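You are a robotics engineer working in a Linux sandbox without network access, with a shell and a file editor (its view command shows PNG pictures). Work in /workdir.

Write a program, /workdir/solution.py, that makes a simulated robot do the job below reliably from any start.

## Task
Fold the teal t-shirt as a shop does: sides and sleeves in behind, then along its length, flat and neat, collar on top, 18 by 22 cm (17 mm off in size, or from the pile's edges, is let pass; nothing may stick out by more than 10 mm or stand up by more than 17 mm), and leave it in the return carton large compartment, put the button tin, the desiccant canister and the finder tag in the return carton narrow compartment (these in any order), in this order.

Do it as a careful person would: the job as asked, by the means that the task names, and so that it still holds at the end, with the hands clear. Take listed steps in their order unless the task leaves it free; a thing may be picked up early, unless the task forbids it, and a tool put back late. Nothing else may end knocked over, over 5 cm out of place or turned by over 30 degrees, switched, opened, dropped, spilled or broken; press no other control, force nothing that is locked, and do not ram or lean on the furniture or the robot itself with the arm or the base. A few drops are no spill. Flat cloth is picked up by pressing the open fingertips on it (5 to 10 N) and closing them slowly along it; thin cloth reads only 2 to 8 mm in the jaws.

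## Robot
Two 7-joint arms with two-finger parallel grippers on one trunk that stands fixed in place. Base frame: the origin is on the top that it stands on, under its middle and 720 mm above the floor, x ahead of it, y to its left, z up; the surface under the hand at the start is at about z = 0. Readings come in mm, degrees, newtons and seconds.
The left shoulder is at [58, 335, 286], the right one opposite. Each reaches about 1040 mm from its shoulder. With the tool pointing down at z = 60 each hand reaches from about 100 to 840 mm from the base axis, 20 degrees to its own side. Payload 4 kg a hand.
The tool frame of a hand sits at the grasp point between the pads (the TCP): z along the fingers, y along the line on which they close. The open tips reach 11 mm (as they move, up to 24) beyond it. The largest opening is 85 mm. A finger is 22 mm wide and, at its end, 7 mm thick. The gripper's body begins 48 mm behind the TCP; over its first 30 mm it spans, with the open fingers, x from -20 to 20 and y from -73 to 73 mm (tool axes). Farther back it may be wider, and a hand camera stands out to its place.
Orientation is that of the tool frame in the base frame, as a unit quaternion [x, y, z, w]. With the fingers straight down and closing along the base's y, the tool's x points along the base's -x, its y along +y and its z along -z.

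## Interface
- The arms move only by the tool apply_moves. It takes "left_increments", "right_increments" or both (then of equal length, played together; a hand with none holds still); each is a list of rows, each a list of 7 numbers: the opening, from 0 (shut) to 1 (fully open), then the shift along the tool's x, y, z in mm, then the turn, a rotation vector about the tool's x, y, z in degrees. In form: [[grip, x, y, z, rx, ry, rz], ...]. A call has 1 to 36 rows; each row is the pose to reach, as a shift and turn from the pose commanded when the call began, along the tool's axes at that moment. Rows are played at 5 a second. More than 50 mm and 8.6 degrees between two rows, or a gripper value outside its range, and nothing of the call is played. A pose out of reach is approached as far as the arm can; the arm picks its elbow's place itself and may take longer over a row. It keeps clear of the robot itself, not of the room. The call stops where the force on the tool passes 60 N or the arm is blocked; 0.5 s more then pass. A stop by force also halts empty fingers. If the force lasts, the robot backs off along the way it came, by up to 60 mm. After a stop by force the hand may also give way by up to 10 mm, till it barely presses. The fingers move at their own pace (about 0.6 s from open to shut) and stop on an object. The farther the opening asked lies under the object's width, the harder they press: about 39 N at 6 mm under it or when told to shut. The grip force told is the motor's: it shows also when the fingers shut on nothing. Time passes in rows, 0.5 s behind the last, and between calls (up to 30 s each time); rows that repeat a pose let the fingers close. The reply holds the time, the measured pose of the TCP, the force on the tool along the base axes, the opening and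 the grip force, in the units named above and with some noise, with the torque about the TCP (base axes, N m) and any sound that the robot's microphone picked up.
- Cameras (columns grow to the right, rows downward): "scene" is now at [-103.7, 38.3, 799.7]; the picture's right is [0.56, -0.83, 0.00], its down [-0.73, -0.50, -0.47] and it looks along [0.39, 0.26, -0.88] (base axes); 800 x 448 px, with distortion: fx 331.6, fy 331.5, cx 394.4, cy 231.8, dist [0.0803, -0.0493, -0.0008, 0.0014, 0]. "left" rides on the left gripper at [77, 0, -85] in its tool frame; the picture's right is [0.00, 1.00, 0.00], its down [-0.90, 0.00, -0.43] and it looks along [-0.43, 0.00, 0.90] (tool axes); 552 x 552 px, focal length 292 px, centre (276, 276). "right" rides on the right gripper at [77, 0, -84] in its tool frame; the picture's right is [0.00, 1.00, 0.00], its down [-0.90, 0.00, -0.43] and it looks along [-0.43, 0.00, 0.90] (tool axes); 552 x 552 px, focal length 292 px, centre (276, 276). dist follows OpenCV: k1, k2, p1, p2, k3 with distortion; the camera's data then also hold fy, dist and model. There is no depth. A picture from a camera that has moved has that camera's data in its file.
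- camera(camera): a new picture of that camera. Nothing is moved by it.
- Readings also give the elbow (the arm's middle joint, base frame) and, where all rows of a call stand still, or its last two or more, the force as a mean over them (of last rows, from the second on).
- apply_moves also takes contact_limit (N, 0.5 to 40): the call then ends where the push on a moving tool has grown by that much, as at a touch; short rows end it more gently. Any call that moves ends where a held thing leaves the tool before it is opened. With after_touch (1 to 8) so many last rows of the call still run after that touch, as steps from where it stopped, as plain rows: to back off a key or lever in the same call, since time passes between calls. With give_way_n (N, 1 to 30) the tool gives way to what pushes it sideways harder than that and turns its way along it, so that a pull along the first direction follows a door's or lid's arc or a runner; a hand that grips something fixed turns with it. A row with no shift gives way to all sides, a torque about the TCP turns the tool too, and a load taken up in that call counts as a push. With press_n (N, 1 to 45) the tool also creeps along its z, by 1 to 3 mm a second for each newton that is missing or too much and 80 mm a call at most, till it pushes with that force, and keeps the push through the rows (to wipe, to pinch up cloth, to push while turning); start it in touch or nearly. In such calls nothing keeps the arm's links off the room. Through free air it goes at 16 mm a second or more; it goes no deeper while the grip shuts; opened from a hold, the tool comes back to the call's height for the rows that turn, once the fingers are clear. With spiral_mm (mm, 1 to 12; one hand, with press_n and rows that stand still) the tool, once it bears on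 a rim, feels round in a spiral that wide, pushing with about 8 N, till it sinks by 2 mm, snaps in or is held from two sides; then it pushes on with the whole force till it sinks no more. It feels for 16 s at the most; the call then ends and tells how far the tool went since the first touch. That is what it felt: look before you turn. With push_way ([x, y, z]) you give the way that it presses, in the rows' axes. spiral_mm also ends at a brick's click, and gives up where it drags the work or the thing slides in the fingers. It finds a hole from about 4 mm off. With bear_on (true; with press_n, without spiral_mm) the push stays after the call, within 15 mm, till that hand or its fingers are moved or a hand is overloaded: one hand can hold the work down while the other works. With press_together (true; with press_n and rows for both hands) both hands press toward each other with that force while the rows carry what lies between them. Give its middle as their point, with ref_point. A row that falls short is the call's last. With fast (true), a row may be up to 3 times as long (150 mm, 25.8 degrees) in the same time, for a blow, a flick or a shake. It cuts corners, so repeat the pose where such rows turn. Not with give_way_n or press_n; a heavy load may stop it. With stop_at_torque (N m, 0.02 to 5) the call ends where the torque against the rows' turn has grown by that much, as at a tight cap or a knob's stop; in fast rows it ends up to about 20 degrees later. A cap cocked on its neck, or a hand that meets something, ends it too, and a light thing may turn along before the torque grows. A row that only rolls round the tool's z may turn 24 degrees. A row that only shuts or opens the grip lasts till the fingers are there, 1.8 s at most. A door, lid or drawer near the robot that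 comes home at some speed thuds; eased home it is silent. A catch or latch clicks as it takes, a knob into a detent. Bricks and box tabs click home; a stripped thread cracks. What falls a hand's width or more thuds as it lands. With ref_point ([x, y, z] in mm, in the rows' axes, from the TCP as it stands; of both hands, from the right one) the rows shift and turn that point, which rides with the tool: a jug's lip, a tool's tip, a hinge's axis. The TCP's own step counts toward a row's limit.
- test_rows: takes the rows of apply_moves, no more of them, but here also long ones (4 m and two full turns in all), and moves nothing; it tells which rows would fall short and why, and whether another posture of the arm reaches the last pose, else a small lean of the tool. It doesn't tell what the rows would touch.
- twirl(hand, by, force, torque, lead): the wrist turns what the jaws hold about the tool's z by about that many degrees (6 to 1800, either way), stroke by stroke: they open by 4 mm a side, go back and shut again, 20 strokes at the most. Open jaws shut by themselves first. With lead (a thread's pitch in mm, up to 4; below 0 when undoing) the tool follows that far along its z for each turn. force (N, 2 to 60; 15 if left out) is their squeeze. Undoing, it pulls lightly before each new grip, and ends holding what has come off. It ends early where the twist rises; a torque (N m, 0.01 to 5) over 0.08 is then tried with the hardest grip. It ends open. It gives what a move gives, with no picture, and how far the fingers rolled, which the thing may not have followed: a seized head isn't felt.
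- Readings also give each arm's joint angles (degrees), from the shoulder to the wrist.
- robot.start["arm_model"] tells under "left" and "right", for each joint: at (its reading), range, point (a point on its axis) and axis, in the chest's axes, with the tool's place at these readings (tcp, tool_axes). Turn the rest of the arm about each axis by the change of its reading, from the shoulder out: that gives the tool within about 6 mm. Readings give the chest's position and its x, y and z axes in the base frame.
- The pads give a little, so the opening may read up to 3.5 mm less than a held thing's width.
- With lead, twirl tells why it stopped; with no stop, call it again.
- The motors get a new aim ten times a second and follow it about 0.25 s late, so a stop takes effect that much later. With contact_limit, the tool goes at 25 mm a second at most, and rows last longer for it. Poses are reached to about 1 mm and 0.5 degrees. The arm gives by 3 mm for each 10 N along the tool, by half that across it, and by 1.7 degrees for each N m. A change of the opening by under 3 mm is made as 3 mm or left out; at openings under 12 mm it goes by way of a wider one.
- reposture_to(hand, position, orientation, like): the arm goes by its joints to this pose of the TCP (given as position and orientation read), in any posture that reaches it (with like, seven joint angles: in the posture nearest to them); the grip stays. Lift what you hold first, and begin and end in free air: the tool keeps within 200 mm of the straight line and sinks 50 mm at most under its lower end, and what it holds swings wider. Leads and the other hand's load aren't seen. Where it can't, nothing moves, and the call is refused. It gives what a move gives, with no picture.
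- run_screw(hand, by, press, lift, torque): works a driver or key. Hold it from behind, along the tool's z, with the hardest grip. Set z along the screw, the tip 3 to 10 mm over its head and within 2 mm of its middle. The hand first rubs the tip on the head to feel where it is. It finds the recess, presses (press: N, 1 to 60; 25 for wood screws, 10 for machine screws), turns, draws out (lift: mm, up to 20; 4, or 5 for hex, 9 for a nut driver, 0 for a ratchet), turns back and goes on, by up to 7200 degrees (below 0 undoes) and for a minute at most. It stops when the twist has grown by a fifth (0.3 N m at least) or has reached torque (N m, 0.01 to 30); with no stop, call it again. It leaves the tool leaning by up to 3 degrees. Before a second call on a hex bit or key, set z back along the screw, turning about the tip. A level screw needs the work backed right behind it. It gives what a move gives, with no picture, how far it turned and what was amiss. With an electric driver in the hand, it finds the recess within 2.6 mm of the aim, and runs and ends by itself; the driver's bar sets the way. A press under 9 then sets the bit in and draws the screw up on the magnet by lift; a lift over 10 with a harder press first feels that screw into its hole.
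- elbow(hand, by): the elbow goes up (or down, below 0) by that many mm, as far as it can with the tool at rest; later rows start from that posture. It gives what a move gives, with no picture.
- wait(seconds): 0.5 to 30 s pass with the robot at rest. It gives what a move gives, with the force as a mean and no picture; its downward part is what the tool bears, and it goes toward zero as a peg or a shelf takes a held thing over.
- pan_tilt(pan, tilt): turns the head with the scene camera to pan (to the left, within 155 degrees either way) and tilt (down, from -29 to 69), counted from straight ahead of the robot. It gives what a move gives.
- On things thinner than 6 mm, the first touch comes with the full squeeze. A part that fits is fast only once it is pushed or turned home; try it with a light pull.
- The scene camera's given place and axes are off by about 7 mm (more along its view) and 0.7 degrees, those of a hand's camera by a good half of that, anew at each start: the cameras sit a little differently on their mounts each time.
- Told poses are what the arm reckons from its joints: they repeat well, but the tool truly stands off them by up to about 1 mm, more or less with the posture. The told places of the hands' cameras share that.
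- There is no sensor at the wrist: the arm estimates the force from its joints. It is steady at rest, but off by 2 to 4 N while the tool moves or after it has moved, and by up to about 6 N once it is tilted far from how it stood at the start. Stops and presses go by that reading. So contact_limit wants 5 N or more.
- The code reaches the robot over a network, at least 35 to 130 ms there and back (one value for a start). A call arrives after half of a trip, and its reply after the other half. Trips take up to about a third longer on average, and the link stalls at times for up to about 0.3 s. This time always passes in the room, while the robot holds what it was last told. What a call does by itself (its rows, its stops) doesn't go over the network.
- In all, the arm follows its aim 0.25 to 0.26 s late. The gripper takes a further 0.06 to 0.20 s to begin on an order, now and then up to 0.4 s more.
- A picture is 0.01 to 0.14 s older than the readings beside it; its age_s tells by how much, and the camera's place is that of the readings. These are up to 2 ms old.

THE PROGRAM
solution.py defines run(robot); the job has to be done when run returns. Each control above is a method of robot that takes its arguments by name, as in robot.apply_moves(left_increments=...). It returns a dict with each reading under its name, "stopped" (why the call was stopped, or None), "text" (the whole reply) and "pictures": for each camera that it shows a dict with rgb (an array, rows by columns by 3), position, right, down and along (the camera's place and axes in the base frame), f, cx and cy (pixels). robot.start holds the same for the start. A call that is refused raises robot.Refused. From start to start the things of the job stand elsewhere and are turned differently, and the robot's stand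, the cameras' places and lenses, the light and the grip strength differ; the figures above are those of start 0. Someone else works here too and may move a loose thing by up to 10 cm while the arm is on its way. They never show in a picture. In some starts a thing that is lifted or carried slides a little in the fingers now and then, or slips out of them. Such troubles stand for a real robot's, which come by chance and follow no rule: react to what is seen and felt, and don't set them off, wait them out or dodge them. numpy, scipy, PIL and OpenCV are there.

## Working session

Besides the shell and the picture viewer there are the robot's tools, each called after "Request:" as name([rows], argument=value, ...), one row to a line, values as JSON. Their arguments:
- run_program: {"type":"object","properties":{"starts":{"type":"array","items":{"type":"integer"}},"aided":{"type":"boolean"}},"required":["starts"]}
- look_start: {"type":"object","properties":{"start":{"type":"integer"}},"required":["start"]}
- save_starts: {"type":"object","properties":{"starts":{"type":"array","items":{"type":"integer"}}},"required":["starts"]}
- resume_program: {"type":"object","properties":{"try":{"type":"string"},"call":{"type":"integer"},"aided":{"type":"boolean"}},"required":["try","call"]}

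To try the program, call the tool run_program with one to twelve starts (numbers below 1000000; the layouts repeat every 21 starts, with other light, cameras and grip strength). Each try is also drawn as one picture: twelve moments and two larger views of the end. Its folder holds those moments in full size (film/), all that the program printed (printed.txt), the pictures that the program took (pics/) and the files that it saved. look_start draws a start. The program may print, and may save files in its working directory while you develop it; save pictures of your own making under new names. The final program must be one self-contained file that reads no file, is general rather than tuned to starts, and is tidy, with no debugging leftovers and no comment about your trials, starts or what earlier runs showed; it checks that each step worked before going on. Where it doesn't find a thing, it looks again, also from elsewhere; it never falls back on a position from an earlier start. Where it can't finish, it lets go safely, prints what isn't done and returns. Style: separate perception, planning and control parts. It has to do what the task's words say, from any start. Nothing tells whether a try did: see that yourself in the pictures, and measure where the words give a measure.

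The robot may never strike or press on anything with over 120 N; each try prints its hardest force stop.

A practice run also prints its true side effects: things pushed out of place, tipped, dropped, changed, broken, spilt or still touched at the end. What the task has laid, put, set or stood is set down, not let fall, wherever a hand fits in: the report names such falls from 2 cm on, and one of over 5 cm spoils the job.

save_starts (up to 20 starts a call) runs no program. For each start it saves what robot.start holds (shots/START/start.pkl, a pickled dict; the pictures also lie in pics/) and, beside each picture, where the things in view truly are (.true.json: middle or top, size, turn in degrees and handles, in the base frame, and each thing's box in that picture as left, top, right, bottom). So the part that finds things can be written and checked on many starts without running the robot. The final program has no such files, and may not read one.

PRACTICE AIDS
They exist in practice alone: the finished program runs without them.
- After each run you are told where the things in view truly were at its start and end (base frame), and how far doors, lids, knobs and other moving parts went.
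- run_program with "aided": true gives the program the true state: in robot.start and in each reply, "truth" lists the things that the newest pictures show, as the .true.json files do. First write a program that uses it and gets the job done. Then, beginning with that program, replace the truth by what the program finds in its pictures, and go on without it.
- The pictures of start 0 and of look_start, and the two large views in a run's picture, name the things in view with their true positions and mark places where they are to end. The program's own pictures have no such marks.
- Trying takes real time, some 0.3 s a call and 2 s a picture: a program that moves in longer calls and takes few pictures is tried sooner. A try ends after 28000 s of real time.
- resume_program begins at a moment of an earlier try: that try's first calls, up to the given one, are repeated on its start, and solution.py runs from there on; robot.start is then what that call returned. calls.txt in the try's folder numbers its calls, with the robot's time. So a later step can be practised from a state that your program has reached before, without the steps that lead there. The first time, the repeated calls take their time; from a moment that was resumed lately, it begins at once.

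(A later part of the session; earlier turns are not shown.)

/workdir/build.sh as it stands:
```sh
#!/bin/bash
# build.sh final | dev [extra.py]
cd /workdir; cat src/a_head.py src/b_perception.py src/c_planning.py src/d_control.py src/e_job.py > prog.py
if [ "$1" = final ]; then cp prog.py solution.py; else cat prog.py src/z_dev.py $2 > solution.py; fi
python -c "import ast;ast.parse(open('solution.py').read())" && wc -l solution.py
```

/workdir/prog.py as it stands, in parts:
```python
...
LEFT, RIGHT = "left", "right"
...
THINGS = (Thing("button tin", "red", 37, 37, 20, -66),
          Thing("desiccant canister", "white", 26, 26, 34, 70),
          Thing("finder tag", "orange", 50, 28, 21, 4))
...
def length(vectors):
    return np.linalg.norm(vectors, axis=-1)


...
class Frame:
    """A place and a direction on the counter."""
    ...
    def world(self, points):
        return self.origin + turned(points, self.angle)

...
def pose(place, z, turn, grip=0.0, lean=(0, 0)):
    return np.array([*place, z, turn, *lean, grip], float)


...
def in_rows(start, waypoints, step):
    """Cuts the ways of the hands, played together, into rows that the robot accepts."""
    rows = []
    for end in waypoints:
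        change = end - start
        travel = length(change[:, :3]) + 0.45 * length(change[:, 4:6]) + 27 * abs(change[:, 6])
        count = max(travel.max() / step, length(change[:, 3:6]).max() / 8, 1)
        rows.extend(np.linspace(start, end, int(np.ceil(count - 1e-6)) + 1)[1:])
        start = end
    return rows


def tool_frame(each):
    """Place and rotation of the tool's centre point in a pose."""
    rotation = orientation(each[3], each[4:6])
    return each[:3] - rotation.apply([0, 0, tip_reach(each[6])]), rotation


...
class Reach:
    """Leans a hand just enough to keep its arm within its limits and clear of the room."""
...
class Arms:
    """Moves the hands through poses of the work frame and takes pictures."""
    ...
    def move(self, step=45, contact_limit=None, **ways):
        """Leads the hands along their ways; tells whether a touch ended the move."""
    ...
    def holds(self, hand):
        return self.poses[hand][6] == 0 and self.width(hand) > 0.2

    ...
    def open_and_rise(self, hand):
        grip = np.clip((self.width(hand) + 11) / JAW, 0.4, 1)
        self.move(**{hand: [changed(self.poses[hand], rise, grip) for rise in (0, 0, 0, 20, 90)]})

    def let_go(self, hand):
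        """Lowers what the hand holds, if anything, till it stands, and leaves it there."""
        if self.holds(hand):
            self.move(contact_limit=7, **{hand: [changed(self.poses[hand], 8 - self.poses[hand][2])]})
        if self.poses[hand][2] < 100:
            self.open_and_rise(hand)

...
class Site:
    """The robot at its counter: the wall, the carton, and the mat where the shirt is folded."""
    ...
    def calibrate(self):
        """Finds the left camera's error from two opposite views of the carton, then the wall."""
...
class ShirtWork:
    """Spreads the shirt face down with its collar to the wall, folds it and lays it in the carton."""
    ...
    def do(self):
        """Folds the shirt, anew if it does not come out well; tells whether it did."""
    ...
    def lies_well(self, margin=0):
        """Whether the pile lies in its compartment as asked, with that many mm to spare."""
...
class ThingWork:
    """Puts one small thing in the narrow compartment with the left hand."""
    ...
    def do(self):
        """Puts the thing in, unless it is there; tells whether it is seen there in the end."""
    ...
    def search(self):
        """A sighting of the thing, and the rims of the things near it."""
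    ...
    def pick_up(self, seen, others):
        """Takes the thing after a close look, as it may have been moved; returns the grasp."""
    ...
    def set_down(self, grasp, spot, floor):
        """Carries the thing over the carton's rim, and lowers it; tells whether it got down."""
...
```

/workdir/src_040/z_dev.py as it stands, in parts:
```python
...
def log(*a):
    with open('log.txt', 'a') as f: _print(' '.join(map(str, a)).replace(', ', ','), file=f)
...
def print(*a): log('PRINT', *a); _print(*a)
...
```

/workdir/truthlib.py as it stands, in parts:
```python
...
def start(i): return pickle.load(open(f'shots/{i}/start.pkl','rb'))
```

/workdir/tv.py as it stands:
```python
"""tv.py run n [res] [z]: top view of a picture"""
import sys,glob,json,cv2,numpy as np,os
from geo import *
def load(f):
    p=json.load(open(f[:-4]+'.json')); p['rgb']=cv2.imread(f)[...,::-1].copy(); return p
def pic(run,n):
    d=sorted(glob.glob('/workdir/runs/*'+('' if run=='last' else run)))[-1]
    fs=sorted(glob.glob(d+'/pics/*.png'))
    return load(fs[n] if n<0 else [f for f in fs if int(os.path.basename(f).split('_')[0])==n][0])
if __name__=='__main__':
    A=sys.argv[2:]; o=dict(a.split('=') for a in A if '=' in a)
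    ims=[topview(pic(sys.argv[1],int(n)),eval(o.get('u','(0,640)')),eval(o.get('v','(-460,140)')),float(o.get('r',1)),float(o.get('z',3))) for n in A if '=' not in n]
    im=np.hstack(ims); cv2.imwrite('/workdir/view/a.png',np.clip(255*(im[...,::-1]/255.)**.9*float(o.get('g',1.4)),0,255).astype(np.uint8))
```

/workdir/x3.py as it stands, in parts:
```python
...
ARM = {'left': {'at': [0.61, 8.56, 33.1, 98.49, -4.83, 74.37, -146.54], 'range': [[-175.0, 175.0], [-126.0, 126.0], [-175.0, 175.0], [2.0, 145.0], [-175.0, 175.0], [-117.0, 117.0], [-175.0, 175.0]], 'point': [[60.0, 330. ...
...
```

Request:
run_program(starts=[75,76,77,78,79,80], aided=true)

```text
start 75: the program ran to its end; ended at 172 s after 105 calls; force stops 0; side effects: none; picture: runs/041_start75/film.png
truly, at the start (base frame, mm): return carton large compartment top [518.0, 451.0, 4.0], turned -135.0 degrees; teal t-shirt middle [218.0, 131.0, 26.0], its own corners (two of the hem, then the upper outer ends) [[211.0, 113.0, 1.0], [269.0, 147.0, 1.0], [305.0, 169.0, 5.0], [144.0, 65.0, 1.0]], the middle of its top edge [333.0, 130.0, 1.0], 24% lying open; button tin middle [265.0, 534.0, 10.0], turned -174.0 degrees; return carton narrow compartment top [402.0, 567.0, 4.0], turned -135.0 degrees; desiccant canister middle [328.0, 627.0, 17.0], turned 35.0 degrees; finder tag middle [402.0, 676.0, 11.0], turned -170.0 degrees
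truly, at the end (base frame, mm): return carton large compartment top [518.0, 451.0, 4.0], turned -135.0 degrees; teal t-shirt middle [218.0, 131.0, 26.0], its own corners (two of the hem, then the upper outer ends) [[211.0, 113.0, 1.0], [269.0, 147.0, 1.0], [305.0, 169.0, 5.0], [144.0, 65.0, 1.0]], the middle of its top edge [333.0, 130.0, 1.0], 24% lying open; button tin middle [361.0, 512.0, 22.0], turned -63.0 degrees; return carton narrow compartment top [402.0, 567.0, 4.0], turned -135.0 degrees; desiccant canister middle [448.0, 617.0, 17.0], turned 3.0 degrees; finder tag middle [402.0, 570.0, 18.0], turned -36.0 degrees; return carton middle [496.0, 473.0, 18.0], turned -135.0 degrees
toppled
[True, True, True, True, True, True]

start 76: the program ran to its end; ended at 167 s after 107 calls; force stops 0; side effects: none; picture: runs/041_start76/film.png
truly, at the start (base frame, mm): return carton large compartment top [518.0, 451.0, 4.0], turned -135.0 degrees; teal t-shirt middle [201.0, 180.0, 26.0], its own corners (two of the hem, then the upper outer ends) [[205.0, 162.0, 1.0], [237.0, 220.0, 1.0], [257.0, 257.0, 5.0], [170.0, 86.0, 1.0]], the middle of its top edge [301.0, 238.0, 1.0], 24% lying open; button tin middle [207.0, 470.0, 10.0], turned -178.0 degrees; return carton narrow compartment top [402.0, 567.0, 4.0], turned -135.0 degrees; desiccant canister middle [297.0, 578.0, 17.0], turned -133.0 degrees; finder tag middle [383.0, 692.0, 11.0], turned -44.0 degrees
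truly, at the end (base frame, mm): return carton large compartment top [522.0, 453.0, 4.0], turned -135.0 degrees; teal t-shirt middle [201.0, 180.0, 26.0], its own corners (two of the hem, then the upper outer ends) [[205.0, 162.0, 1.0], [237.0, 220.0, 1.0], [257.0, 257.0, 5.0], [170.0, 86.0, 1.0]], the middle of its top edge [301.0, 238.0, 1.0], 24% lying open; button tin middle [354.0, 528.0, 23.0], turned -42.0 degrees; return carton narrow compartment top [406.0, 569.0, 4.0], turned -135.0 degrees; desiccant canister middle [448.0, 626.0, 17.0], turned -134.0 degrees; finder tag middle [407.0, 575.0, 18.0], turned 135.0 degrees; return carton middle [500.0, 475.0, 18.0], turned -135.0 degrees
toppled
[True, True, True, True, True, True]

start 77: the program ran to its end; ended at 161 s after 104 calls; force stops 0; side effects: none; picture: runs/041_start77/film.png
truly, at the start (base frame, mm): return carton large compartment top [518.0, 451.0, 4.0], turned -135.0 degrees; teal t-shirt middle [223.0, 164.0, 26.0], its own corners (two of the hem, then the upper outer ends) [[228.0, 146.0, 1.0], [255.0, 207.0, 1.0], [273.0, 246.0, 5.0], [200.0, 68.0, 1.0]], the middle of its top edge [317.0, 230.0, 1.0], 24% lying open; button tin middle [208.0, 350.0, 10.0], turned -98.0 degrees; return carton narrow compartment top [402.0, 566.0, 4.0], turned -135.0 degrees; desiccant canister middle [350.0, 625.0, 17.0], turned -64.0 degrees; finder tag middle [401.0, 692.0, 11.0], turned -77.0 degrees
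truly, at the end (base frame, mm): return carton large compartment top [518.0, 451.0, 4.0], turned -135.0 degrees; teal t-shirt middle [223.0, 164.0, 26.0], its own corners (two of the hem, then the upper outer ends) [[228.0, 146.0, 1.0], [255.0, 207.0, 1.0], [273.0, 246.0, 5.0], [200.0, 68.0, 1.0]], the middle of its top edge [317.0, 230.0, 1.0], 24% lying open; button tin middle [350.0, 522.0, 23.0], turned 135.0 degrees; return carton narrow compartment top [402.0, 566.0, 4.0], turned -135.0 degrees; desiccant canister middle [442.0, 623.0, 17.0], turned -134.0 degrees; finder tag middle [403.0, 569.0, 15.0], turned -45.0 degrees; return carton middle [496.0, 472.0, 18.0], turned -135.0 degrees
setup stopped in row 14 (left hand): the held thing left the tool; the commanded pose is now the measured one
toppled
[True, True, True, True, True, True]

start 78: the program ran to its end; ended at 109 s after 176 calls; force stops 0; side effects: none; picture: runs/041_start78/film.png
truly, at the start (base frame, mm): return carton large compartment top [518.0, 451.0, 4.0], turned -135.0 degrees; teal t-shirt middle [155.0, 125.0, 26.0], its own corners (two of the hem, then the upper outer ends) [[150.0, 107.0, 1.0], [206.0, 144.0, 1.0], [240.0, 168.0, 5.0], [85.0, 55.0, 1.0]], the middle of its top edge [270.0, 131.0, 1.0], 24% lying open; button tin middle [289.0, 440.0, 10.0], turned 89.0 degrees; return carton narrow compartment top [402.0, 567.0, 4.0], turned -135.0 degrees; desiccant canister middle [331.0, 630.0, 17.0], turned -127.0 degrees; finder tag middle [399.0, 709.0, 11.0], turned -155.0 degrees
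truly, at the end (base frame, mm): return carton large compartment top [518.0, 451.0, 4.0], turned -135.0 degrees; teal t-shirt middle [155.0, 125.0, 26.0], its own corners (two of the hem, then the upper outer ends) [[150.0, 107.0, 1.0], [206.0, 144.0, 1.0], [240.0, 168.0, 5.0], [85.0, 55.0, 1.0]], the middle of its top edge [270.0, 131.0, 1.0], 24% lying open; button tin middle [294.0, 456.0, 19.0], turned 71.0 degrees; return carton narrow compartment top [402.0, 567.0, 4.0], turned -135.0 degrees; desiccant canister middle [331.0, 630.0, 17.0], turned -127.0 degrees; finder tag middle [399.0, 709.0, 11.0], turned -155.0 degrees; return carton middle [496.0, 473.0, 18.0], turned -135.0 degrees
setup row 4 steps farther than a row can; nothing moved
setup row 4 steps farther than a row can; nothing moved
toppled
button tin: row 4 steps farther than a row can; nothing moved
button tin: row 4 steps farther than a row can; nothing moved
button tin: row 4 steps farther than a row can; nothing moved
button tin: row 4 steps farther than a row can; nothing moved
button tin: row 4 steps farther than a row can; nothing moved
button tin: row 4 steps farther than a row can; nothing moved
desiccant canister: row 4 steps farther than a row can; nothing moved
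desiccant canister: row 4 steps farther than a row can; nothing moved
desiccant canister: row 4 steps farther than a row can; nothing moved
desiccant canister: row 4 steps farther than a row can; nothing moved
desiccant canister: row 4 steps farther than a row can; nothing moved
desiccant canister: row 4 steps farther than a row can; nothing moved
finder tag: row 4 steps farther than a row can; nothing moved
finder tag: row 4 steps farther than a row can; nothing moved
finder tag: row 4 steps farther than a row can; nothing moved
finder tag: row 4 steps farther than a row can; nothing moved
finder tag: row 4 steps farther than a row can; nothing moved
finder tag: row 4 steps farther than a row can; nothing moved
button tin: row 4 steps farther than a row can; nothing moved
button tin: row 4 steps farther than a row can; nothing moved
button tin: row 4 steps farther than a row can; nothing moved
button tin: row 4 steps farther than a row can; nothing moved
button tin: row 4 steps farther than a row can; nothing moved
button tin: row 4 steps farther than a row can; nothing moved
desiccant canister: row 4 steps farther than a row can; nothing moved
desiccant canister: row 4 steps farther than a row can; nothing moved
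desiccant canister: row 4 steps farther than a row can; nothing moved
desiccant canister: row 4 steps farther than a row can; nothing moved
desiccant canister: row 4 steps farther than a row can; nothing moved
desiccant canister: row 4 steps farther than a row can; nothing moved
finder tag: row 4 steps farther than a row can; nothing moved
finder tag: row 4 steps farther than a row can; nothing moved
finder tag: row 4 steps farther than a row can; nothing moved
finder tag: row 4 steps farther than a row can; nothing moved
finder tag: row 4 steps farther than a row can; nothing moved
finder tag: row 4 steps farther than a row can; nothing moved
[False, False, False, False, False, False]

start 79: the program ran to its end; ended at 174 s after 104 calls; force stops 0; side effects: none; picture: runs/041_start79/film.png
truly, at the start (base frame, mm): return carton large compartment top [518.0, 451.0, 4.0], turned -135.0 degrees; teal t-shirt middle [204.0, 151.0, 26.0], its own corners (two of the hem, then the upper outer ends) [[206.0, 133.0, 1.0], [244.0, 188.0, 1.0], [267.0, 223.0, 5.0], [164.0, 60.0, 1.0]], the middle of its top edge [309.0, 200.0, 1.0], 24% lying open; button tin middle [187.0, 457.0, 10.0], turned -161.0 degrees; return carton narrow compartment top [402.0, 567.0, 4.0], turned -135.0 degrees; desiccant canister middle [262.0, 491.0, 17.0], turned 120.0 degrees; finder tag middle [400.0, 694.0, 11.0], turned -29.0 degrees
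truly, at the end (base frame, mm): return carton large compartment top [518.0, 451.0, 4.0], turned -135.0 degrees; teal t-shirt middle [204.0, 151.0, 26.0], its own corners (two of the hem, then the upper outer ends) [[206.0, 133.0, 1.0], [244.0, 188.0, 1.0], [267.0, 223.0, 5.0], [164.0, 60.0, 1.0]], the middle of its top edge [309.0, 200.0, 1.0], 24% lying open; button tin middle [355.0, 517.0, 14.0], turned 81.0 degrees; return carton narrow compartment top [402.0, 567.0, 4.0], turned -135.0 degrees; desiccant canister middle [450.0, 618.0, 17.0], turned 1.0 degrees; finder tag middle [403.0, 569.0, 18.0], turned 136.0 degrees; return carton middle [496.0, 473.0, 18.0], turned -135.0 degrees
toppled
[True, True, True, True, True, True]

start 80: the program ran to its end; ended at 178 s after 116 calls; force stops 0; side effects: none; picture: runs/041_start80/film.png
truly, at the start (base frame, mm): return carton large compartment top [518.0, 451.0, 4.0], turned -135.0 degrees; teal t-shirt middle [135.0, 156.0, 25.0], its own corners (two of the hem, then the upper outer ends) [[137.0, 137.0, 1.0], [173.0, 194.0, 1.0], [195.0, 229.0, 5.0], [98.0, 64.0, 1.0]], the middle of its top edge [237.0, 208.0, 1.0], 24% lying open; button tin middle [250.0, 381.0, 10.0], turned 9.0 degrees; return carton narrow compartment top [402.0, 567.0, 4.0], turned -135.0 degrees; desiccant canister middle [329.0, 634.0, 17.0], turned 94.0 degrees; finder tag middle [430.0, 693.0, 11.0], turned 147.0 degrees
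truly, at the end (base frame, mm): return carton large compartment top [522.0, 453.0, 4.0], turned -135.0 degrees; teal t-shirt middle [135.0, 156.0, 25.0], its own corners (two of the hem, then the upper outer ends) [[137.0, 137.0, 1.0], [173.0, 194.0, 1.0], [195.0, 229.0, 5.0], [98.0, 64.0, 1.0]], the middle of its top edge [237.0, 208.0, 1.0], 24% lying open; button tin middle [359.0, 523.0, 14.0], turned -33.0 degrees; return carton narrow compartment top [408.0, 570.0, 4.0], turned -135.0 degrees; desiccant canister middle [454.0, 621.0, 17.0], turned 134.0 degrees; finder tag middle [409.0, 572.0, 18.0], turned -37.0 degrees; return carton middle [501.0, 475.0, 18.0], turned -135.0 degrees
toppled
desiccant canister: stopped in row 2 (left hand): the held thing left the tool; the commanded pose is now the measured one
[True, True, True, True, True, True]
```

```bash
cd /workdir; grep -v '^     ' runs/041_start78/log.txt | sed -n '15,48p' | cut -c1-220; echo; grep -v '^     ' runs/041_start80/log.txt | grep -n -B8 -A6 'held thing' | cut -c1-220 | head -40
```

```text
[22 51 t=39.4] pick_up<dev 2 L[513,107,58] t0 l[-3,0] w36.8 F[2,1,0] | R[70,-314,230] t0 l[-17,0] w85.2 F[0,0,1] 
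[23 57 t=45.3] dev<<module> 26 L[533,110,24] t-49 l[36,-66] w36.8 F[2,2,4] | R[70,-314,230] t0 l[-17,0] w85.2 F[0,0,1] 
[24 60 t=47.2] open_and_rise<dev 6 L[534,109,112] t-30 l[30,-72] w47.6 F[2,2,1] | R[70,-314,230] t0 l[-17,0] w85.2 F[0,0,1] 
[25 61 t=48.4] aim_head<locate_carton pan_tilt L[534,109,112] t-29 l[30,-72] w47.6 F[2,1,1] | R[70,-314,230] t0 l[-17,0] w85.2 F[0,0,1] 
PRINT setup row 4 steps farther than a row can; nothing moved
[27 64 t=50.0] aim_head<locate_carton pan_tilt L[534,109,112] t-29 l[30,-72] w47.6 F[2,1,1] | R[70,-314,230] t0 l[-17,0] w85.2 F[0,0,1] 
PRINT setup row 4 steps farther than a row can; nothing moved
PRINT toppled
[29 68 t=51.6] aim_head<locate_carton pan_tilt L[534,109,112] t-29 l[30,-72] w47.6 F[2,1,1] | R[70,-314,230] t0 l[-17,0] w85.2 F[0,0,1] 
PRINT button tin: row 4 steps farther than a row can; nothing moved
[31 72 t=53.2] aim_head<locate_carton pan_tilt L[534,109,112] t-29 l[30,-72] w47.6 F[2,1,1] | R[70,-314,230] t0 l[-17,0] w85.2 F[0,0,1] 
PRINT button tin: row 4 steps farther than a row can; nothing moved
[33 75 t=54.9] aim_head<locate_carton pan_tilt L[534,109,112] t-29 l[30,-72] w47.6 F[2,1,1] | R[70,-314,230] t0 l[-17,0] w85.2 F[0,0,1] 
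PRINT button tin: row 4 steps farther than a row can; nothing moved
[35 79 t=56.5] aim_head<locate_carton pan_tilt L[534,109,112] t-29 l[30,-72] w47.6 F[2,1,1] | R[70,-314,230] t0 l[-17,0] w85.2 F[0,0,1] 
PRINT button tin: row 4 steps farther than a row can; nothing moved
[37 83 t=58.1] aim_head<locate_carton pan_tilt L[534,109,112] t-29 l[30,-72] w47.6 F[2,1,1] | R[70,-314,230] t0 l[-17,0] w85.2 F[0,0,1] 
PRINT button tin: row 4 steps farther than a row can; nothing moved
[39 87 t=59.7] aim_head<locate_carton pan_tilt L[534,109,112] t-29 l[30,-72] w47.6 F[2,1,1] | R[70,-314,230] t0 l[-17,0] w85.2 F[0,0,1] 
PRINT button tin: row 4 steps farther than a row can; nothing moved
[41 91 t=61.4] aim_head<locate_carton pan_tilt L[534,109,112] t-29 l[30,-72] w47.6 F[2,1,1] | R[70,-314,230] t0 l[-17,0] w85.2 F[0,0,1] 
PRINT desiccant canister: row 4 steps farther than a row can; nothing moved
[43 95 t=63.0] aim_head<locate_carton pan_tilt L[534,109,112] t-29 l[30,-72] w47.6 F[2,1,1] | R[70,-314,230] t0 l[-17,0] w85.2 F[0,0,1] 
PRINT desiccant canister: row 4 steps farther than a row can; nothing moved
[45 99 t=64.6] aim_head<locate_carton pan_tilt L[534,109,112] t-29 l[30,-72] w47.6 F[2,1,1] | R[70,-314,230] t0 l[-17,0] w85.2 F[0,0,1] 
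PRINT desiccant canister: row 4 steps farther than a row can; nothing moved
[47 103 t=66.2] aim_head<locate_carton pan_tilt L[534,109,112] t-29 l[30,-72] w47.6 F[2,1,1] | R[70,-314,230] t0 l[-17,0] w85.2 F[0,0,1] 
PRINT desiccant canister: row 4 steps farther than a row can; nothing moved
[49 107 t=67.9] aim_head<locate_carton pan_tilt L[534,109,112] t-29 l[30,-72] w47.6 F[2,1,1] | R[70,-314,230] t0 l[-17,0] w85.2 F[0,0,1] 
PRINT desiccant canister: row 4 steps farther than a row can; nothing moved
[51 110 t=69.5] aim_head<locate_carton pan_tilt L[534,109,112] t-29 l[30,-72] w47.6 F[1,1,1] | R[70,-314,230] t0 l[-17,0] w85.2 F[0,0,1] 
PRINT desiccant canister: row 4 steps farther than a row can; nothing moved
[53 114 t=71.1] aim_head<locate_carton pan_tilt L[534,109,112] t-29 l[30,-72] w47.6 F[2,1,1] | R[70,-314,230] t0 l[-17,0] w85.2 F[0,0,1] 
PRINT finder tag: row 4 steps farther than a row can; nothing moved

50-[65 148 t=109.7] open_and_rise<put_in 6 L[623,114,102] t90 l[0,-3] w48.1 F[2,1,-1] | R[73,-311,230] t1 l[-17,0] w85.3 F[1,0,-1] 
51-[66 153 t=114.9] look<see_carton 23 L[687,38,358] t-89 l[0,-10] w0.0 F[0,1,0] | R[73,-311,230] t1 l[-17,0] w85.3 F[1,0,-1] 
52-[68 156 t=115.8] look<see_carton 1 L[688,39,359] t-89 l[0,-10] w0.0 F[1,0,0] | R[73,-311,230] t1 l[-17,0] w85.3 F[1,0,-1] 
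53-[70 159 t=117.4] look<search 4 L[617,189,348] t-89 l[0,-10] w0.0 F[1,0,2] | R[73,-311,230] t1 l[-17,0] w85.3 F[1,0,-1] 
54-[72 163 t=120.2] pick_up<dev 8 L[673,227,82] t-37 l[0,0] w48.3 F[1,0,3] | R[73,-311,230] t1 l[-17,0] w85.3 F[1,0,0] 
55-[74 164 t=121.0] pick_up<dev 1 L[681,231,52] t-37 l[0,0] w48.3 F[1,-1,3] | R[73,-311,230] t1 l[-17,0] w85.3 F[1,0,0] 
56-[75 167 t=123.2] pick_up<dev 1 L[680,231,12] t-37 l[0,0] w48.3 F[2,0,2] | R[73,-311,230] t1 l[-17,0] w85.3 F[1,0,0] 
57-[76 168 t=124.8] pick_up<dev 3 L[681,231,13] t-37 l[0,0] w25.1 F[0,0,0] | R[73,-311,230] t1 l[-17,0] w85.3 F[1,0,0] 
58:[77 170 t=126.1] pick_up<dev 2 L[680,231,60] t-37 l[0,0] w8.1 F[1,1,0] | R[73,-311,230] t1 l[-17,0] w85.3 F[1,0,0] stopped in row 2 (left hand): the held thing left the tool; the commanded pose is now the 
59:PRINT desiccant canister: stopped in row 2 (left hand): the held thing left the tool; the commanded pose is now the measured one
60-[78 172 t=128.7] let_go<dev 2 L[680,231,8] t-37 l[0,0] w0.0 F[1,1,2] | R[73,-311,230] t1 l[-17,0] w85.3 F[1,0,-1] 
61-[79 175 t=130.4] open_and_rise<let_go 6 L[680,231,99] t-37 l[0,0] w34.0 F[0,2,-1] | R[73,-311,230] t1 l[-17,0] w85.3 F[1,0,-1] 
62-[80 179 t=133.4] look<see_carton 8 L[688,38,358] t-89 l[0,-10] w0.0 F[-1,0,2] | R[73,-311,230] t1 l[-17,0] w85.3 F[1,0,-1] 
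63-[82 182 t=135.7] look<search 4 L[619,187,348] t-89 l[0,-10] w0.0 F[1,0,0] | R[73,-311,230] t1 l[-17,0] w85.3 F[1,0,-1] 
64-[84 187 t=139.0] pick_up<dev 8 L[731,188,83] t-126 l[0,0] w50.5 F[1,0,0] | R[73,-311,230] t1 l[-17,0] w85.3 F[1,0,-1] 
65-[86 188 t=139.8] pick_up<dev 1 L[729,186,53] t-126 l[0,0] w50.5 F[0,0,2] | R[73,-311,230] t1 l[-17,0] w85.3 F[1,0,0] 
```

```bash
cd /workdir; python - <<'E'
import glob, cv2, numpy as np
tiles=[]
for s in range(75,81):
    f=sorted(glob.glob(f'runs/041_start{s}/pics/*_left.png'))[-1]
    im=cv2.imread(f)[200:400,130:430]
    im=cv2.resize(im,(600,400),interpolation=cv2.INTER_CUBIC)
    cv2.putText(im,str(s),(5,25),0,0.9,(0,255,255),2)
    tiles.append(im)
cv2.imwrite('/tmp/a.png',np.vstack([np.hstack(tiles[i:i+3]) for i in range(0,6,3)]))
E
```

```text
(no output)
```

View /tmp/a.png

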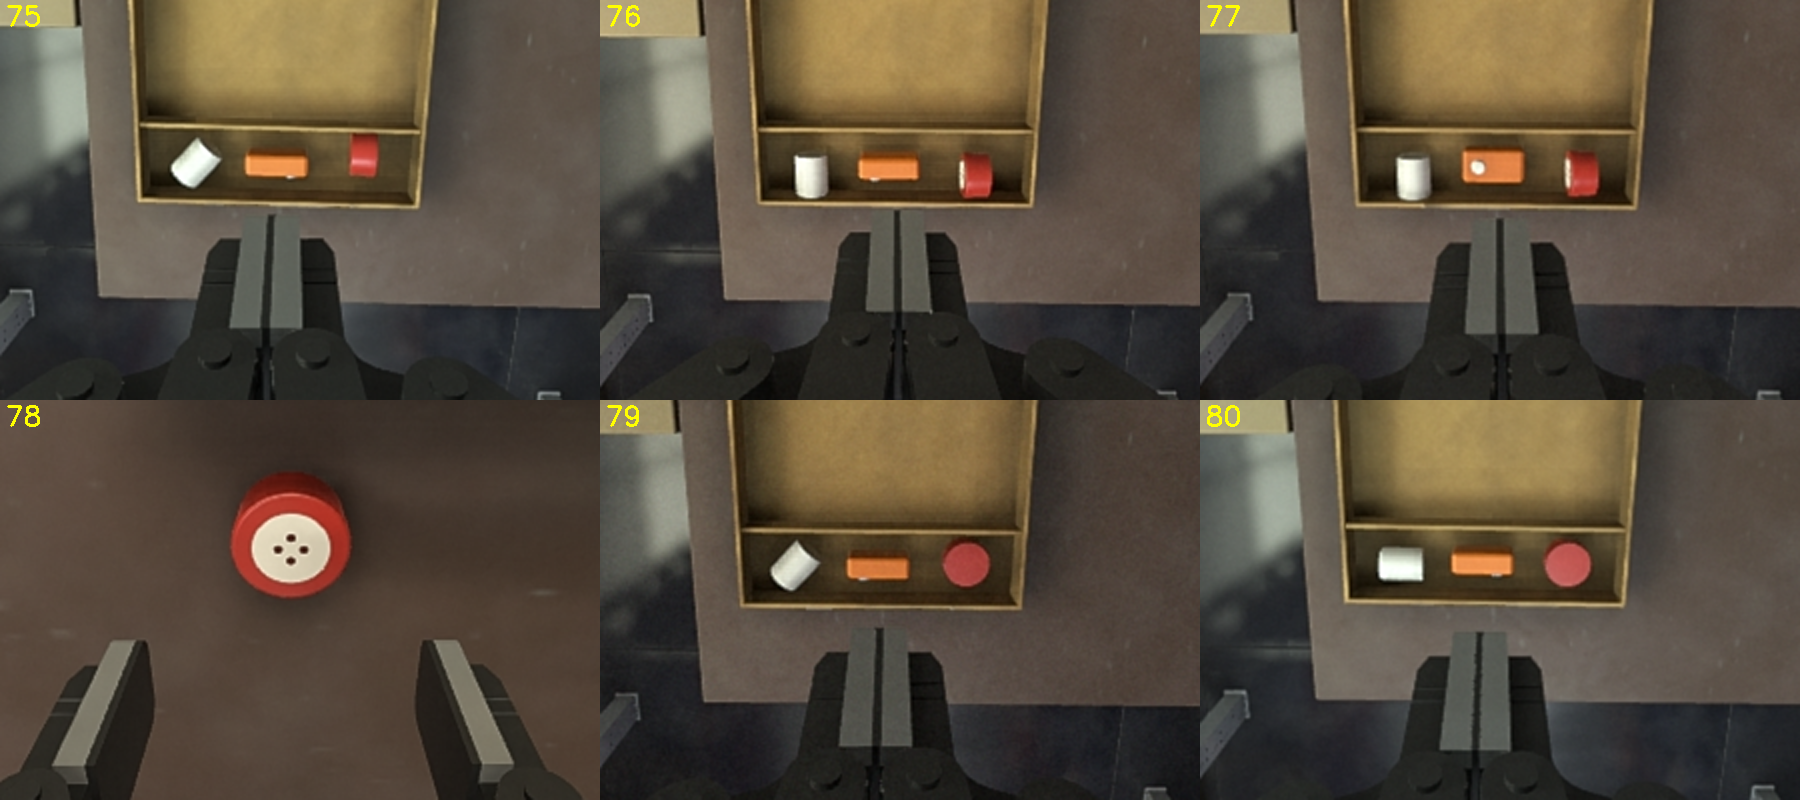

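```bash
cd /workdir; cat > t43.py <<'E'
import numpy as np
from prog import *
rng=np.random.default_rng(0)
for lim in (20,35,75):
    worst=np.zeros(2); bad=0
    for _ in range(1500):
        P=lambda s: pose(rng.uniform(-s,s,2),100+rng.uniform(-s,s),rng.uniform(-60,60),rng.uniform(0,1),rng.uniform(-lim,lim,2))
        s=rng.choice([20,400]); a,b=P(s),P(s)
        rows=[a]+[r[0] for r in in_rows(a[None],[b[None]],49)]
        F=[tool_frame(r) for r in rows]
        m=np.max([(length(p[0]-q[0]),np.degrees((p[1].inv()*q[1]).magnitude())) for p,q in zip(F,F[1:])],0)
        worst=np.maximum(worst,m); bad+=m[1]>8.6 or m[0]>50
    print('lean up to',lim,'worst step',worst.round(2),'refused',bad)
E
echo before; python t43.py
python - <<'E'
def sub(path, old, new):
    s=open(path).read(); assert s.count(old)==1,(path,old,s.count(old)); open(path,'w').write(s.replace(old,new))
sub('src/c_planning.py','''        count = max(travel.max() / step, length(change[:, 3:6]).max() / 8, 1)
''','''        # A lean that swings round adds to the hand's turn.
        swirl = np.radians(start[:, 4] * end[:, 5] - start[:, 5] * end[:, 4]) * change[:, 3]
        angle = np.sqrt(length(change[:, 3:6]) ** 2 + abs(swirl))
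        count = max(travel.max() / step, angle.max() / 8, 1)
''')
sub('src/d_control.py','''        if self.holds(hand):
            self.move(contact_limit=7,''','''        self.reply = self.robot.wait(seconds=0.5)  # fingers that have lost their load are still closing
        if self.holds(hand):
            self.move(contact_limit=7,''')
E
python - <<'E'
src=open('/workdir/x3.py').read()
arm=[l for l in src.split('\n') if l.startswith('ARM =')][0]
open('/workdir/x7.py','w').write(arm+'''
def dev(robot):
    site = Site.__new__(Site); to_work = Rotation.from_euler("z", -45, degrees=True)
    st = dict(robot.start); st.setdefault('arm_model', ARM); st.setdefault('chest position', [0.1, 0.1, 285.6])
    site.reach = Reach(st, to_work, -445); arms = site.arms = Arms(robot, to_work, site.reach)
    if arms.poses[LEFT][6] < 0.1: arms.poses[LEFT][6] = 0
    site.carton = Frame((688, -12), 0.5); site.calibrate()
    site.mat = Frame((305, site.reach.wall + 496), 0); site.room = 50
    log('SITE wall', site.reach.wall, 'carton', site.carton.origin, site.carton.angle, 'err3', arms.camera_error)
    print('tin', ThingWork(site, THINGS[0]).do()); ShirtWork(site).lies_well()
    for thing, at in ((THINGS[1], (40, 30)), (THINGS[2], (-30, 10))):
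        w = ThingWork(site, thing); g = w.pick_up(*w.search())
        w.set_down(g, Frame(site.carton.world(at), 30), 14); arms.open_and_rise(LEFT)
        print(thing.name, 'is on the shirt')
        print(thing.name, ThingWork(site, thing).do()); print(ShirtWork(site).lies_well())
''')
E
./build.sh dev x7.py; echo after; python t43.py; sed -n '176,184p' runs/040_start109/calls.txt
```

```text
before
lean up to 20 worst step [48.65  8.3 ] refused 0
lean up to 35 worst step [48.65  8.87] refused 6
lean up to 75 worst step [48.47  9.5 ] refused 88
1457 solution.py
after
lean up to 20 worst step [48.65  8.  ] refused 0
lean up to 35 worst step [48.65  8.  ] refused 0
lean up to 75 worst step [48.47  7.99] refused 0
176 398.2 s apply_moves
177 399.8 s apply_moves
178 400.8 s apply_moves
179 402.9 s apply_moves
180 404.9 s apply_moves
181 406.6 s apply_moves
182 406.7 s camera
183 408.4 s apply_moves
184 408.5 s camera
```

Request:
resume_program(try="040_start109", call=181)

```text
start 109: the program crashed; ended at 468 s after 38 calls; force stops 0; side effects: none; picture: runs/042_start109/film.png
truly, at the start (base frame, mm): return carton large compartment top [518.0, 451.0, 4.0], turned -135.0 degrees; teal t-shirt middle [135.0, 116.0, 26.0], its own corners (two of the hem, then the upper outer ends) [[139.0, 97.0, 1.0], [171.0, 156.0, 1.0], [192.0, 192.0, 5.0], [104.0, 22.0, 1.0]], the middle of its top edge [235.0, 173.0, 1.0], 24% lying open; button tin middle [230.0, 425.0, 10.0], turned -98.0 degrees; return carton narrow compartment top [402.0, 567.0, 4.0], turned -135.0 degrees; desiccant canister middle [288.0, 590.0, 17.0], turned -158.0 degrees; finder tag middle [438.0, 716.0, 11.0], turned -11.0 degrees
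truly, at the end (base frame, mm): return carton large compartment top [518.0, 451.0, 4.0], turned -135.0 degrees; teal t-shirt middle [523.0, 449.0, 15.0], its own corners (two of the hem, then the upper outer ends) [[414.0, 483.0, 15.0], [475.0, 549.0, 11.0], [479.0, 416.0, 17.0], [536.0, 501.0, 16.0]], the middle of its top edge [444.0, 514.0, 11.0], 27% lying open; button tin middle [361.0, 516.0, 23.0], turned -169.0 degrees; return carton narrow compartment top [402.0, 567.0, 4.0], turned -135.0 degrees; desiccant canister middle [240.0, 560.0, 17.0], turned -158.0 degrees; finder tag middle [438.0, 716.0, 11.0], turned -11.0 degrees; return carton middle [496.0, 473.0, 18.0], turned -135.0 degrees
truly, parts that move: power unit switch turns from -14 (shut) to 14 (open) degrees: -14 at the start, -14 to -14 on the way, -14 at the end
tin True
t-shirt: pile of 189 by 217 mm, 9 mm stick out
Traceback (most recent call last):
  File "solution.py", line 1441, in run
    try: (globals().get('dev') or _run)(robot)
         ~~~~~~~~~~~~~~~~~~~~~~~~~~~~~~^^^^^^^
  File "solution.py", line 1454, in dev
    w = ThingWork(site, thing); g = w.pick_up(*w.search())
                                    ~~~~~~~~~^^^^^^^^^^^^^
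  File "solution.py", line 1352, in pick_up
    self.check_hold()
    ~~~~~~~~~~~~~~~^^
  File "solution.py", line 1359, in check_hold
    raise Setback("it is not in the fingers")
<run_path>.Setback: it is not in the fingers
```

```bash
cd /workdir; grep -v '^     ' runs/042_start109/log.txt | tail -32 | cut -c1-150 | head -22; python - <<'E'
s=open('/workdir/x7.py').read()
s=s.replace("""        w = ThingWork(site, thing); g = w.pick_up(*w.search())
        w.set_down(g, Frame(site.carton.world(at), 30), 14); arms.open_and_rise(LEFT)
""","""        w = ThingWork(site, thing)
        for _ in range(3):
            try:
                g = w.pick_up(*w.search())
                w.set_down(g, Frame(site.carton.world(at), 30), 14); arms.open_and_rise(LEFT); break
            except Setback as e: print('setup', e); arms.let_go(LEFT)
""")
open('/workdir/x7.py','w').write(s)
E
./build.sh dev x7.py
```

```text
[13 47 t=435.4] look<search 4 L[615,191,348] t-90 l[0,-10] w0.0 F[-1,-2,2] | R[70,-313,230] t0 l[-17,0] w33.9 F[1,0,-1] 
[15 52 t=438.1] pick_up<dev 8 L[543,107,83] t-53 l[0,0] w59.2 F[1,0,0] | R[70,-313,230] t0 l[-17,0] w33.9 F[1,0,-1] 
[17 56 t=440.0] pick_up<dev 6 L[536,105,77] t-21 l[0,0] w59.2 F[1,0,1] | R[70,-313,230] t0 l[-17,0] w33.9 F[1,0,-1] 
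[19 59 t=440.9] pick_up<dev 1 L[535,102,48] t-21 l[0,0] w58.9 F[-1,0,1] | R[70,-312,230] t0 l[-17,0] w33.9 F[1,0,-1] 
[20 62 t=443.1] pick_up<dev 1 L[535,103,8] t-21 l[0,0] w58.9 F[0,0,1] | R[70,-313,230] t0 l[-17,0] w33.9 F[1,0,-1] 
[21 64 t=444.8] pick_up<dev 3 L[536,102,10] t-21 l[0,0] w40.0 F[-1,0,2] | R[70,-313,230] t0 l[-17,0] w33.9 F[1,0,-1] 
[22 65 t=446.0] pick_up<dev 2 L[535,102,58] t-21 l[0,0] w40.0 F[-2,1,-1] | R[70,-313,230] t0 l[-17,0] w33.9 F[1,0,-1] 
[23 69 t=448.6] set_down<put_in 10 L[618,118,57] t-90 l[0,0] w40.0 F[0,-2,-1] | R[70,-313,230] t0 l[-17,0] w33.9 F[1,0,-1] 
[24 74 t=451.4] set_down<put_in 2 L[618,118,12] t-90 l[0,0] w40.0 F[0,0,2] | R[70,-313,230] t0 l[-17,0] w33.9 F[1,0,-1] stopped in row 2 (left hand): 
[25 77 t=453.3] open_and_rise<put_in 6 L[619,118,101] t-90 l[0,0] w51.2 F[2,0,1] | R[70,-313,230] t0 l[-17,0] w33.9 F[1,0,-1] 
[26 81 t=456.1] look<see_carton 7 L[685,42,357] t-90 l[0,-10] w0.0 F[-1,-3,0] | R[70,-313,230] t0 l[-17,0] w33.9 F[1,0,-1] 
PRINT tin True
[28 85 t=457.9] look<see_carton 1 L[684,42,359] t-90 l[0,-10] w0.0 F[-1,-1,0] | R[70,-313,230] t0 l[-17,0] w33.9 F[1,0,-1] 
PRINT t-shirt: pile of 189 by 217 mm,9 mm stick out
[30 88 t=459.0] look<see_carton 1 L[684,42,358] t-90 l[0,-10] w0.0 F[-1,-1,0] | R[70,-313,230] t0 l[-17,0] w33.9 F[1,0,-1] 
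[32 92 t=460.8] look<search 4 L[613,191,349] t-90 l[0,-10] w0.0 F[1,-1,0] | R[70,-313,230] t0 l[-17,0] w33.9 F[1,0,-1] 
[34 97 t=463.6] pick_up<dev 8 L[619,216,82] t-48 l[0,0] w48.3 F[0,-2,0] | R[70,-313,230] t0 l[-17,0] w33.9 F[1,0,-1] 
[36 100 t=464.6] pick_up<dev 1 L[618,213,52] t-48 l[0,0] w48.3 F[1,-2,0] | R[70,-313,230] t0 l[-17,0] w33.9 F[1,0,-1] 
[37 102 t=466.7] pick_up<dev 1 L[617,214,12] t-48 l[0,0] w48.3 F[0,0,0] | R[70,-313,230] t0 l[-17,0] w33.9 F[1,0,-1] 
[38 104 t=467.9] pick_up<dev 3 L[618,213,12] t-48 l[0,0] w0.0 F[1,0,0] | R[70,-313,230] t0 l[-17,0] w33.9 F[1,0,-1] 
Traceback (most recent call last):
  File "solution.py",line 1441,in run
1461 solution.py
```

Request:
resume_program(try="040_start109", call=181)

```text
start 109: the program ran to its end; ended at 579 s after 120 calls; force stops 0; side effects: none; picture: runs/043_start109/film.png
truly, at the start (base frame, mm): return carton large compartment top [518.0, 451.0, 4.0], turned -135.0 degrees; teal t-shirt middle [135.0, 116.0, 26.0], its own corners (two of the hem, then the upper outer ends) [[139.0, 97.0, 1.0], [171.0, 156.0, 1.0], [192.0, 192.0, 5.0], [104.0, 22.0, 1.0]], the middle of its top edge [235.0, 173.0, 1.0], 24% lying open; button tin middle [230.0, 425.0, 10.0], turned -98.0 degrees; return carton narrow compartment top [402.0, 567.0, 4.0], turned -135.0 degrees; desiccant canister middle [288.0, 590.0, 17.0], turned -158.0 degrees; finder tag middle [438.0, 716.0, 11.0], turned -11.0 degrees
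truly, at the end (base frame, mm): return carton large compartment top [518.0, 451.0, 4.0], turned -135.0 degrees; teal t-shirt middle [523.0, 450.0, 14.0], its own corners (two of the hem, then the upper outer ends) [[414.0, 485.0, 14.0], [476.0, 551.0, 11.0], [478.0, 414.0, 18.0], [536.0, 502.0, 15.0]], the middle of its top edge [444.0, 515.0, 11.0], 27% lying open; button tin middle [344.0, 507.0, 14.0], turned 125.0 degrees; return carton narrow compartment top [402.0, 567.0, 4.0], turned -135.0 degrees; desiccant canister middle [459.0, 603.0, 21.0], turned 135.0 degrees; finder tag middle [407.0, 563.0, 15.0], turned -42.0 degrees; return carton middle [496.0, 473.0, 18.0], turned -135.0 degrees
truly, parts that move: power unit switch turns from -14 (shut) to 14 (open) degrees: -14 at the start, -14 to -14 on the way, -14 at the end
button tin: stopped in row 6 (left hand): the held thing left the tool; the commanded pose is now the measured one
tin True
t-shirt: pile of 189 by 217 mm, 9 mm stick out
setup it is not in the fingers
desiccant canister is on the shirt
desiccant canister True
t-shirt: pile of 189 by 218 mm, 9 mm stick out
True
finder tag is on the shirt
finder tag: stopped in row 1 (left hand): the held thing left the tool; the commanded pose is now the measured one
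finder tag True
t-shirt: pile of 188 by 216 mm, 9 mm stick out
True
```

```bash
cd /workdir; ./build.sh dev x4.py; timeout 500 python mock4.py 2>&1 | tail -5; ./build.sh final; rm -rf src_044; cp -r src src_044; awk 'length>110{print FILENAME": "FNR": "length}' solution.py; python -m pyflakes solution.py 2>/dev/null; grep -n "open(\|log(\|truth" solution.py; md5sum solution.py; diff <(cat src_040/{a_head,b_perception,c_planning,d_control,e_job}.py) solution.py | grep -c '^[<>]'; sed -n '/^class ThingWork/,$p' solution.py
```

```text
1468 solution.py
                           ~~~~~~~~~~~~~^^
  File "/workdir/solution.py", line 1037, in do
    if self.lies_well(margin=spare_rounds // 2):
       ~~~~~~~~~~~~~~^^^^^^^^^^^^^^^^^^^^^^^^^^
TypeError: _l() got an unexpected keyword argument 'margin'
1402 solution.py
218:        step = np.clip(np.log((wall + 1) / (counter + 1)), -0.1, 0.8)
336a5f26cc495087446e3e72e3248706  solution.py
118
class ThingWork:
    """Puts one small thing in the narrow compartment with the left hand."""

    def __init__(self, site, thing):
        self.site, self.arms, self.reach = site, site.arms, site.reach
        self.thing, self.may_have_fallen = thing, False

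    def do(self):
        """Puts the thing in, unless it is there; tells whether it is seen there in the end."""
        for rounds_left in reversed(range(ROUNDS)):
            try:
                seen, others = self.search()
                if self.is_in(seen):
                    return True
                if rounds_left:
                    self.put_in(self.pick_up(seen, others))
            except Setback as setback:
                print(self.thing.name + ":", setback)
                self.arms.let_go(LEFT)
                self.may_have_fallen = True
        return False

    def is_in(self, seen):
        return self.site.narrow_compartment().gap(seen.frame.origin, NARROW_SIZE - 14) == 0

    def find(self, picture, thing, place, size):
        """A sighting of the thing as it stands or else as it lies on its side, or None."""
        for shape in (thing, toppled(thing)):
            frame = find_thing(picture, shape, place, size, self.site.carton, self.reach.wall)
            if frame:
                # A tall thing on its side can pass for a standing one, but it takes more room.
                longest = max(shape.length, shape.height if self.may_have_fallen else 0)
                return Sighting(frame, shape._replace(length=longest))
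        return None

    def search(self):
        """A sighting of the thing, and the rims of the things near it."""
        picture = self.site.see_carton()
        seen = self.find(picture, self.thing, self.site.narrow_compartment().origin, (300, 300))
        if seen and self.is_in(seen):
            return seen, []
        for offset in ((-70, 150), (90, 170), (-220, 60), (-350, -150), (0, -250)):
            place = self.site.carton.world(offset)
            picture = self.site.look(place, 470, self.reach.turn_for(LEFT, place, 90, -90))
            sightings = {thing: self.find(picture, thing, place, (700, 500)) for thing in THINGS}
            seen = sightings.pop(self.thing)
            if seen:
                return seen, [other.rim() for other in sightings.values() if other]
        raise Setback("it is not in view")

    def pick_up(self, seen, others):
        """Takes the thing after a close look, as it may have been moved; returns the grasp."""
        arms = self.arms
        obstacles = np.vstack(others + [self.site.carton.world(polyline(rectangle(CARTON_SIZE), 5))])
        for _ in range(4):
            grasp = plan_grasp(self.reach, seen, obstacles)
            arms.approach(left=[changed(arms.poses[LEFT], 0, grasp[6]), changed(grasp, 70)])
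            planned, seen = seen, self.find(arms.picture(LEFT), self.thing, seen.frame.origin, (300, 300))
            if seen is None:
                raise Setback("it is no longer where it was")
            shift = seen.frame.origin - planned.frame.origin
            if length(shift) < 8 and seen.shape == planned.shape:
                break
        grasp[:2] += shift
        on_shirt = self.site.large_compartment().gap(grasp[:2], LARGE_SIZE) == 0
        level = CARTON_FLOOR + 6 if on_shirt else 0
        arms.approach(left=[changed(grasp, 40)])
        if arms.move(contact_limit=10, left=[changed(grasp, level)]):
            raise Setback("a finger met something")
        arms.move(left=3 * [changed(grasp, level, 0)])
        self.check_hold()
        arms.move(30, left=[changed(grasp, CARTON_HEIGHT + 12, 0)])
        self.check_hold()
        return grasp

    def check_hold(self):
        if self.arms.width(LEFT) < min(self.thing.width, self.thing.height) - 6:
            raise Setback("it is not in the fingers")

    def put_in(self, grasp):
        """Sets the thing down in its slot or, if it does not go in as it is held, on the mat."""
        site, thing = self.site, self.thing
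        slot = Frame(site.narrow_compartment().world((thing.slot, 0)), site.carton.angle)
        crosswise = thing.length if self.arms.width(LEFT) < thing.length - 8 else thing.width
        if crosswise > NARROW_SIZE[1] - 14 or not self.set_down(grasp, slot, CARTON_FLOOR):
            self.set_down(grasp, Frame(site.mat.world((120, -120)), 0), 0)
        self.arms.open_and_rise(LEFT)

    def set_down(self, grasp, spot, floor):
        """Carries the thing over the carton's rim, and lowers it; tells whether it got down."""
        setting, height = plan_setting(self.reach, grasp, spot, floor), grasp[2] + CARTON_HEIGHT + 12
        self.arms.move(30, left=[changed(each, height - each[2], 0)
                                 for each in (self.arms.poses[LEFT], setting)])
        self.check_hold()
        self.arms.move(contact_limit=7, left=[changed(setting, -2, 0)])
        return self.arms.poses[LEFT][2] < setting[2] + 12


def do_job(site, done):
    """The shirt first, then the small things; a second round sees that all is still in place."""
    shirt_work = ShirtWork(site)
    done["teal t-shirt"] = shirt_work.do()
    for _ in range(2):
        for thing in THINGS:
            done[thing.name] = ThingWork(site, thing).do()
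    done["teal t-shirt"] = shirt_work.lies_well()


def run(robot):
    done = dict.fromkeys(["teal t-shirt"] + [thing.name for thing in THINGS], False)
    site = None
    try:
        site = Site(robot)
        do_job(site, done)
    except (Setback, robot.Refused) as reason:
        print("stopped:", reason)
        for hand in SIDE if site else ():
            with suppress(Setback):
                site.arms.let_go(hand)
    undone = [name for name in done if not done[name]]
    print("not done: " + ", ".join(undone) if undone else "done")
```

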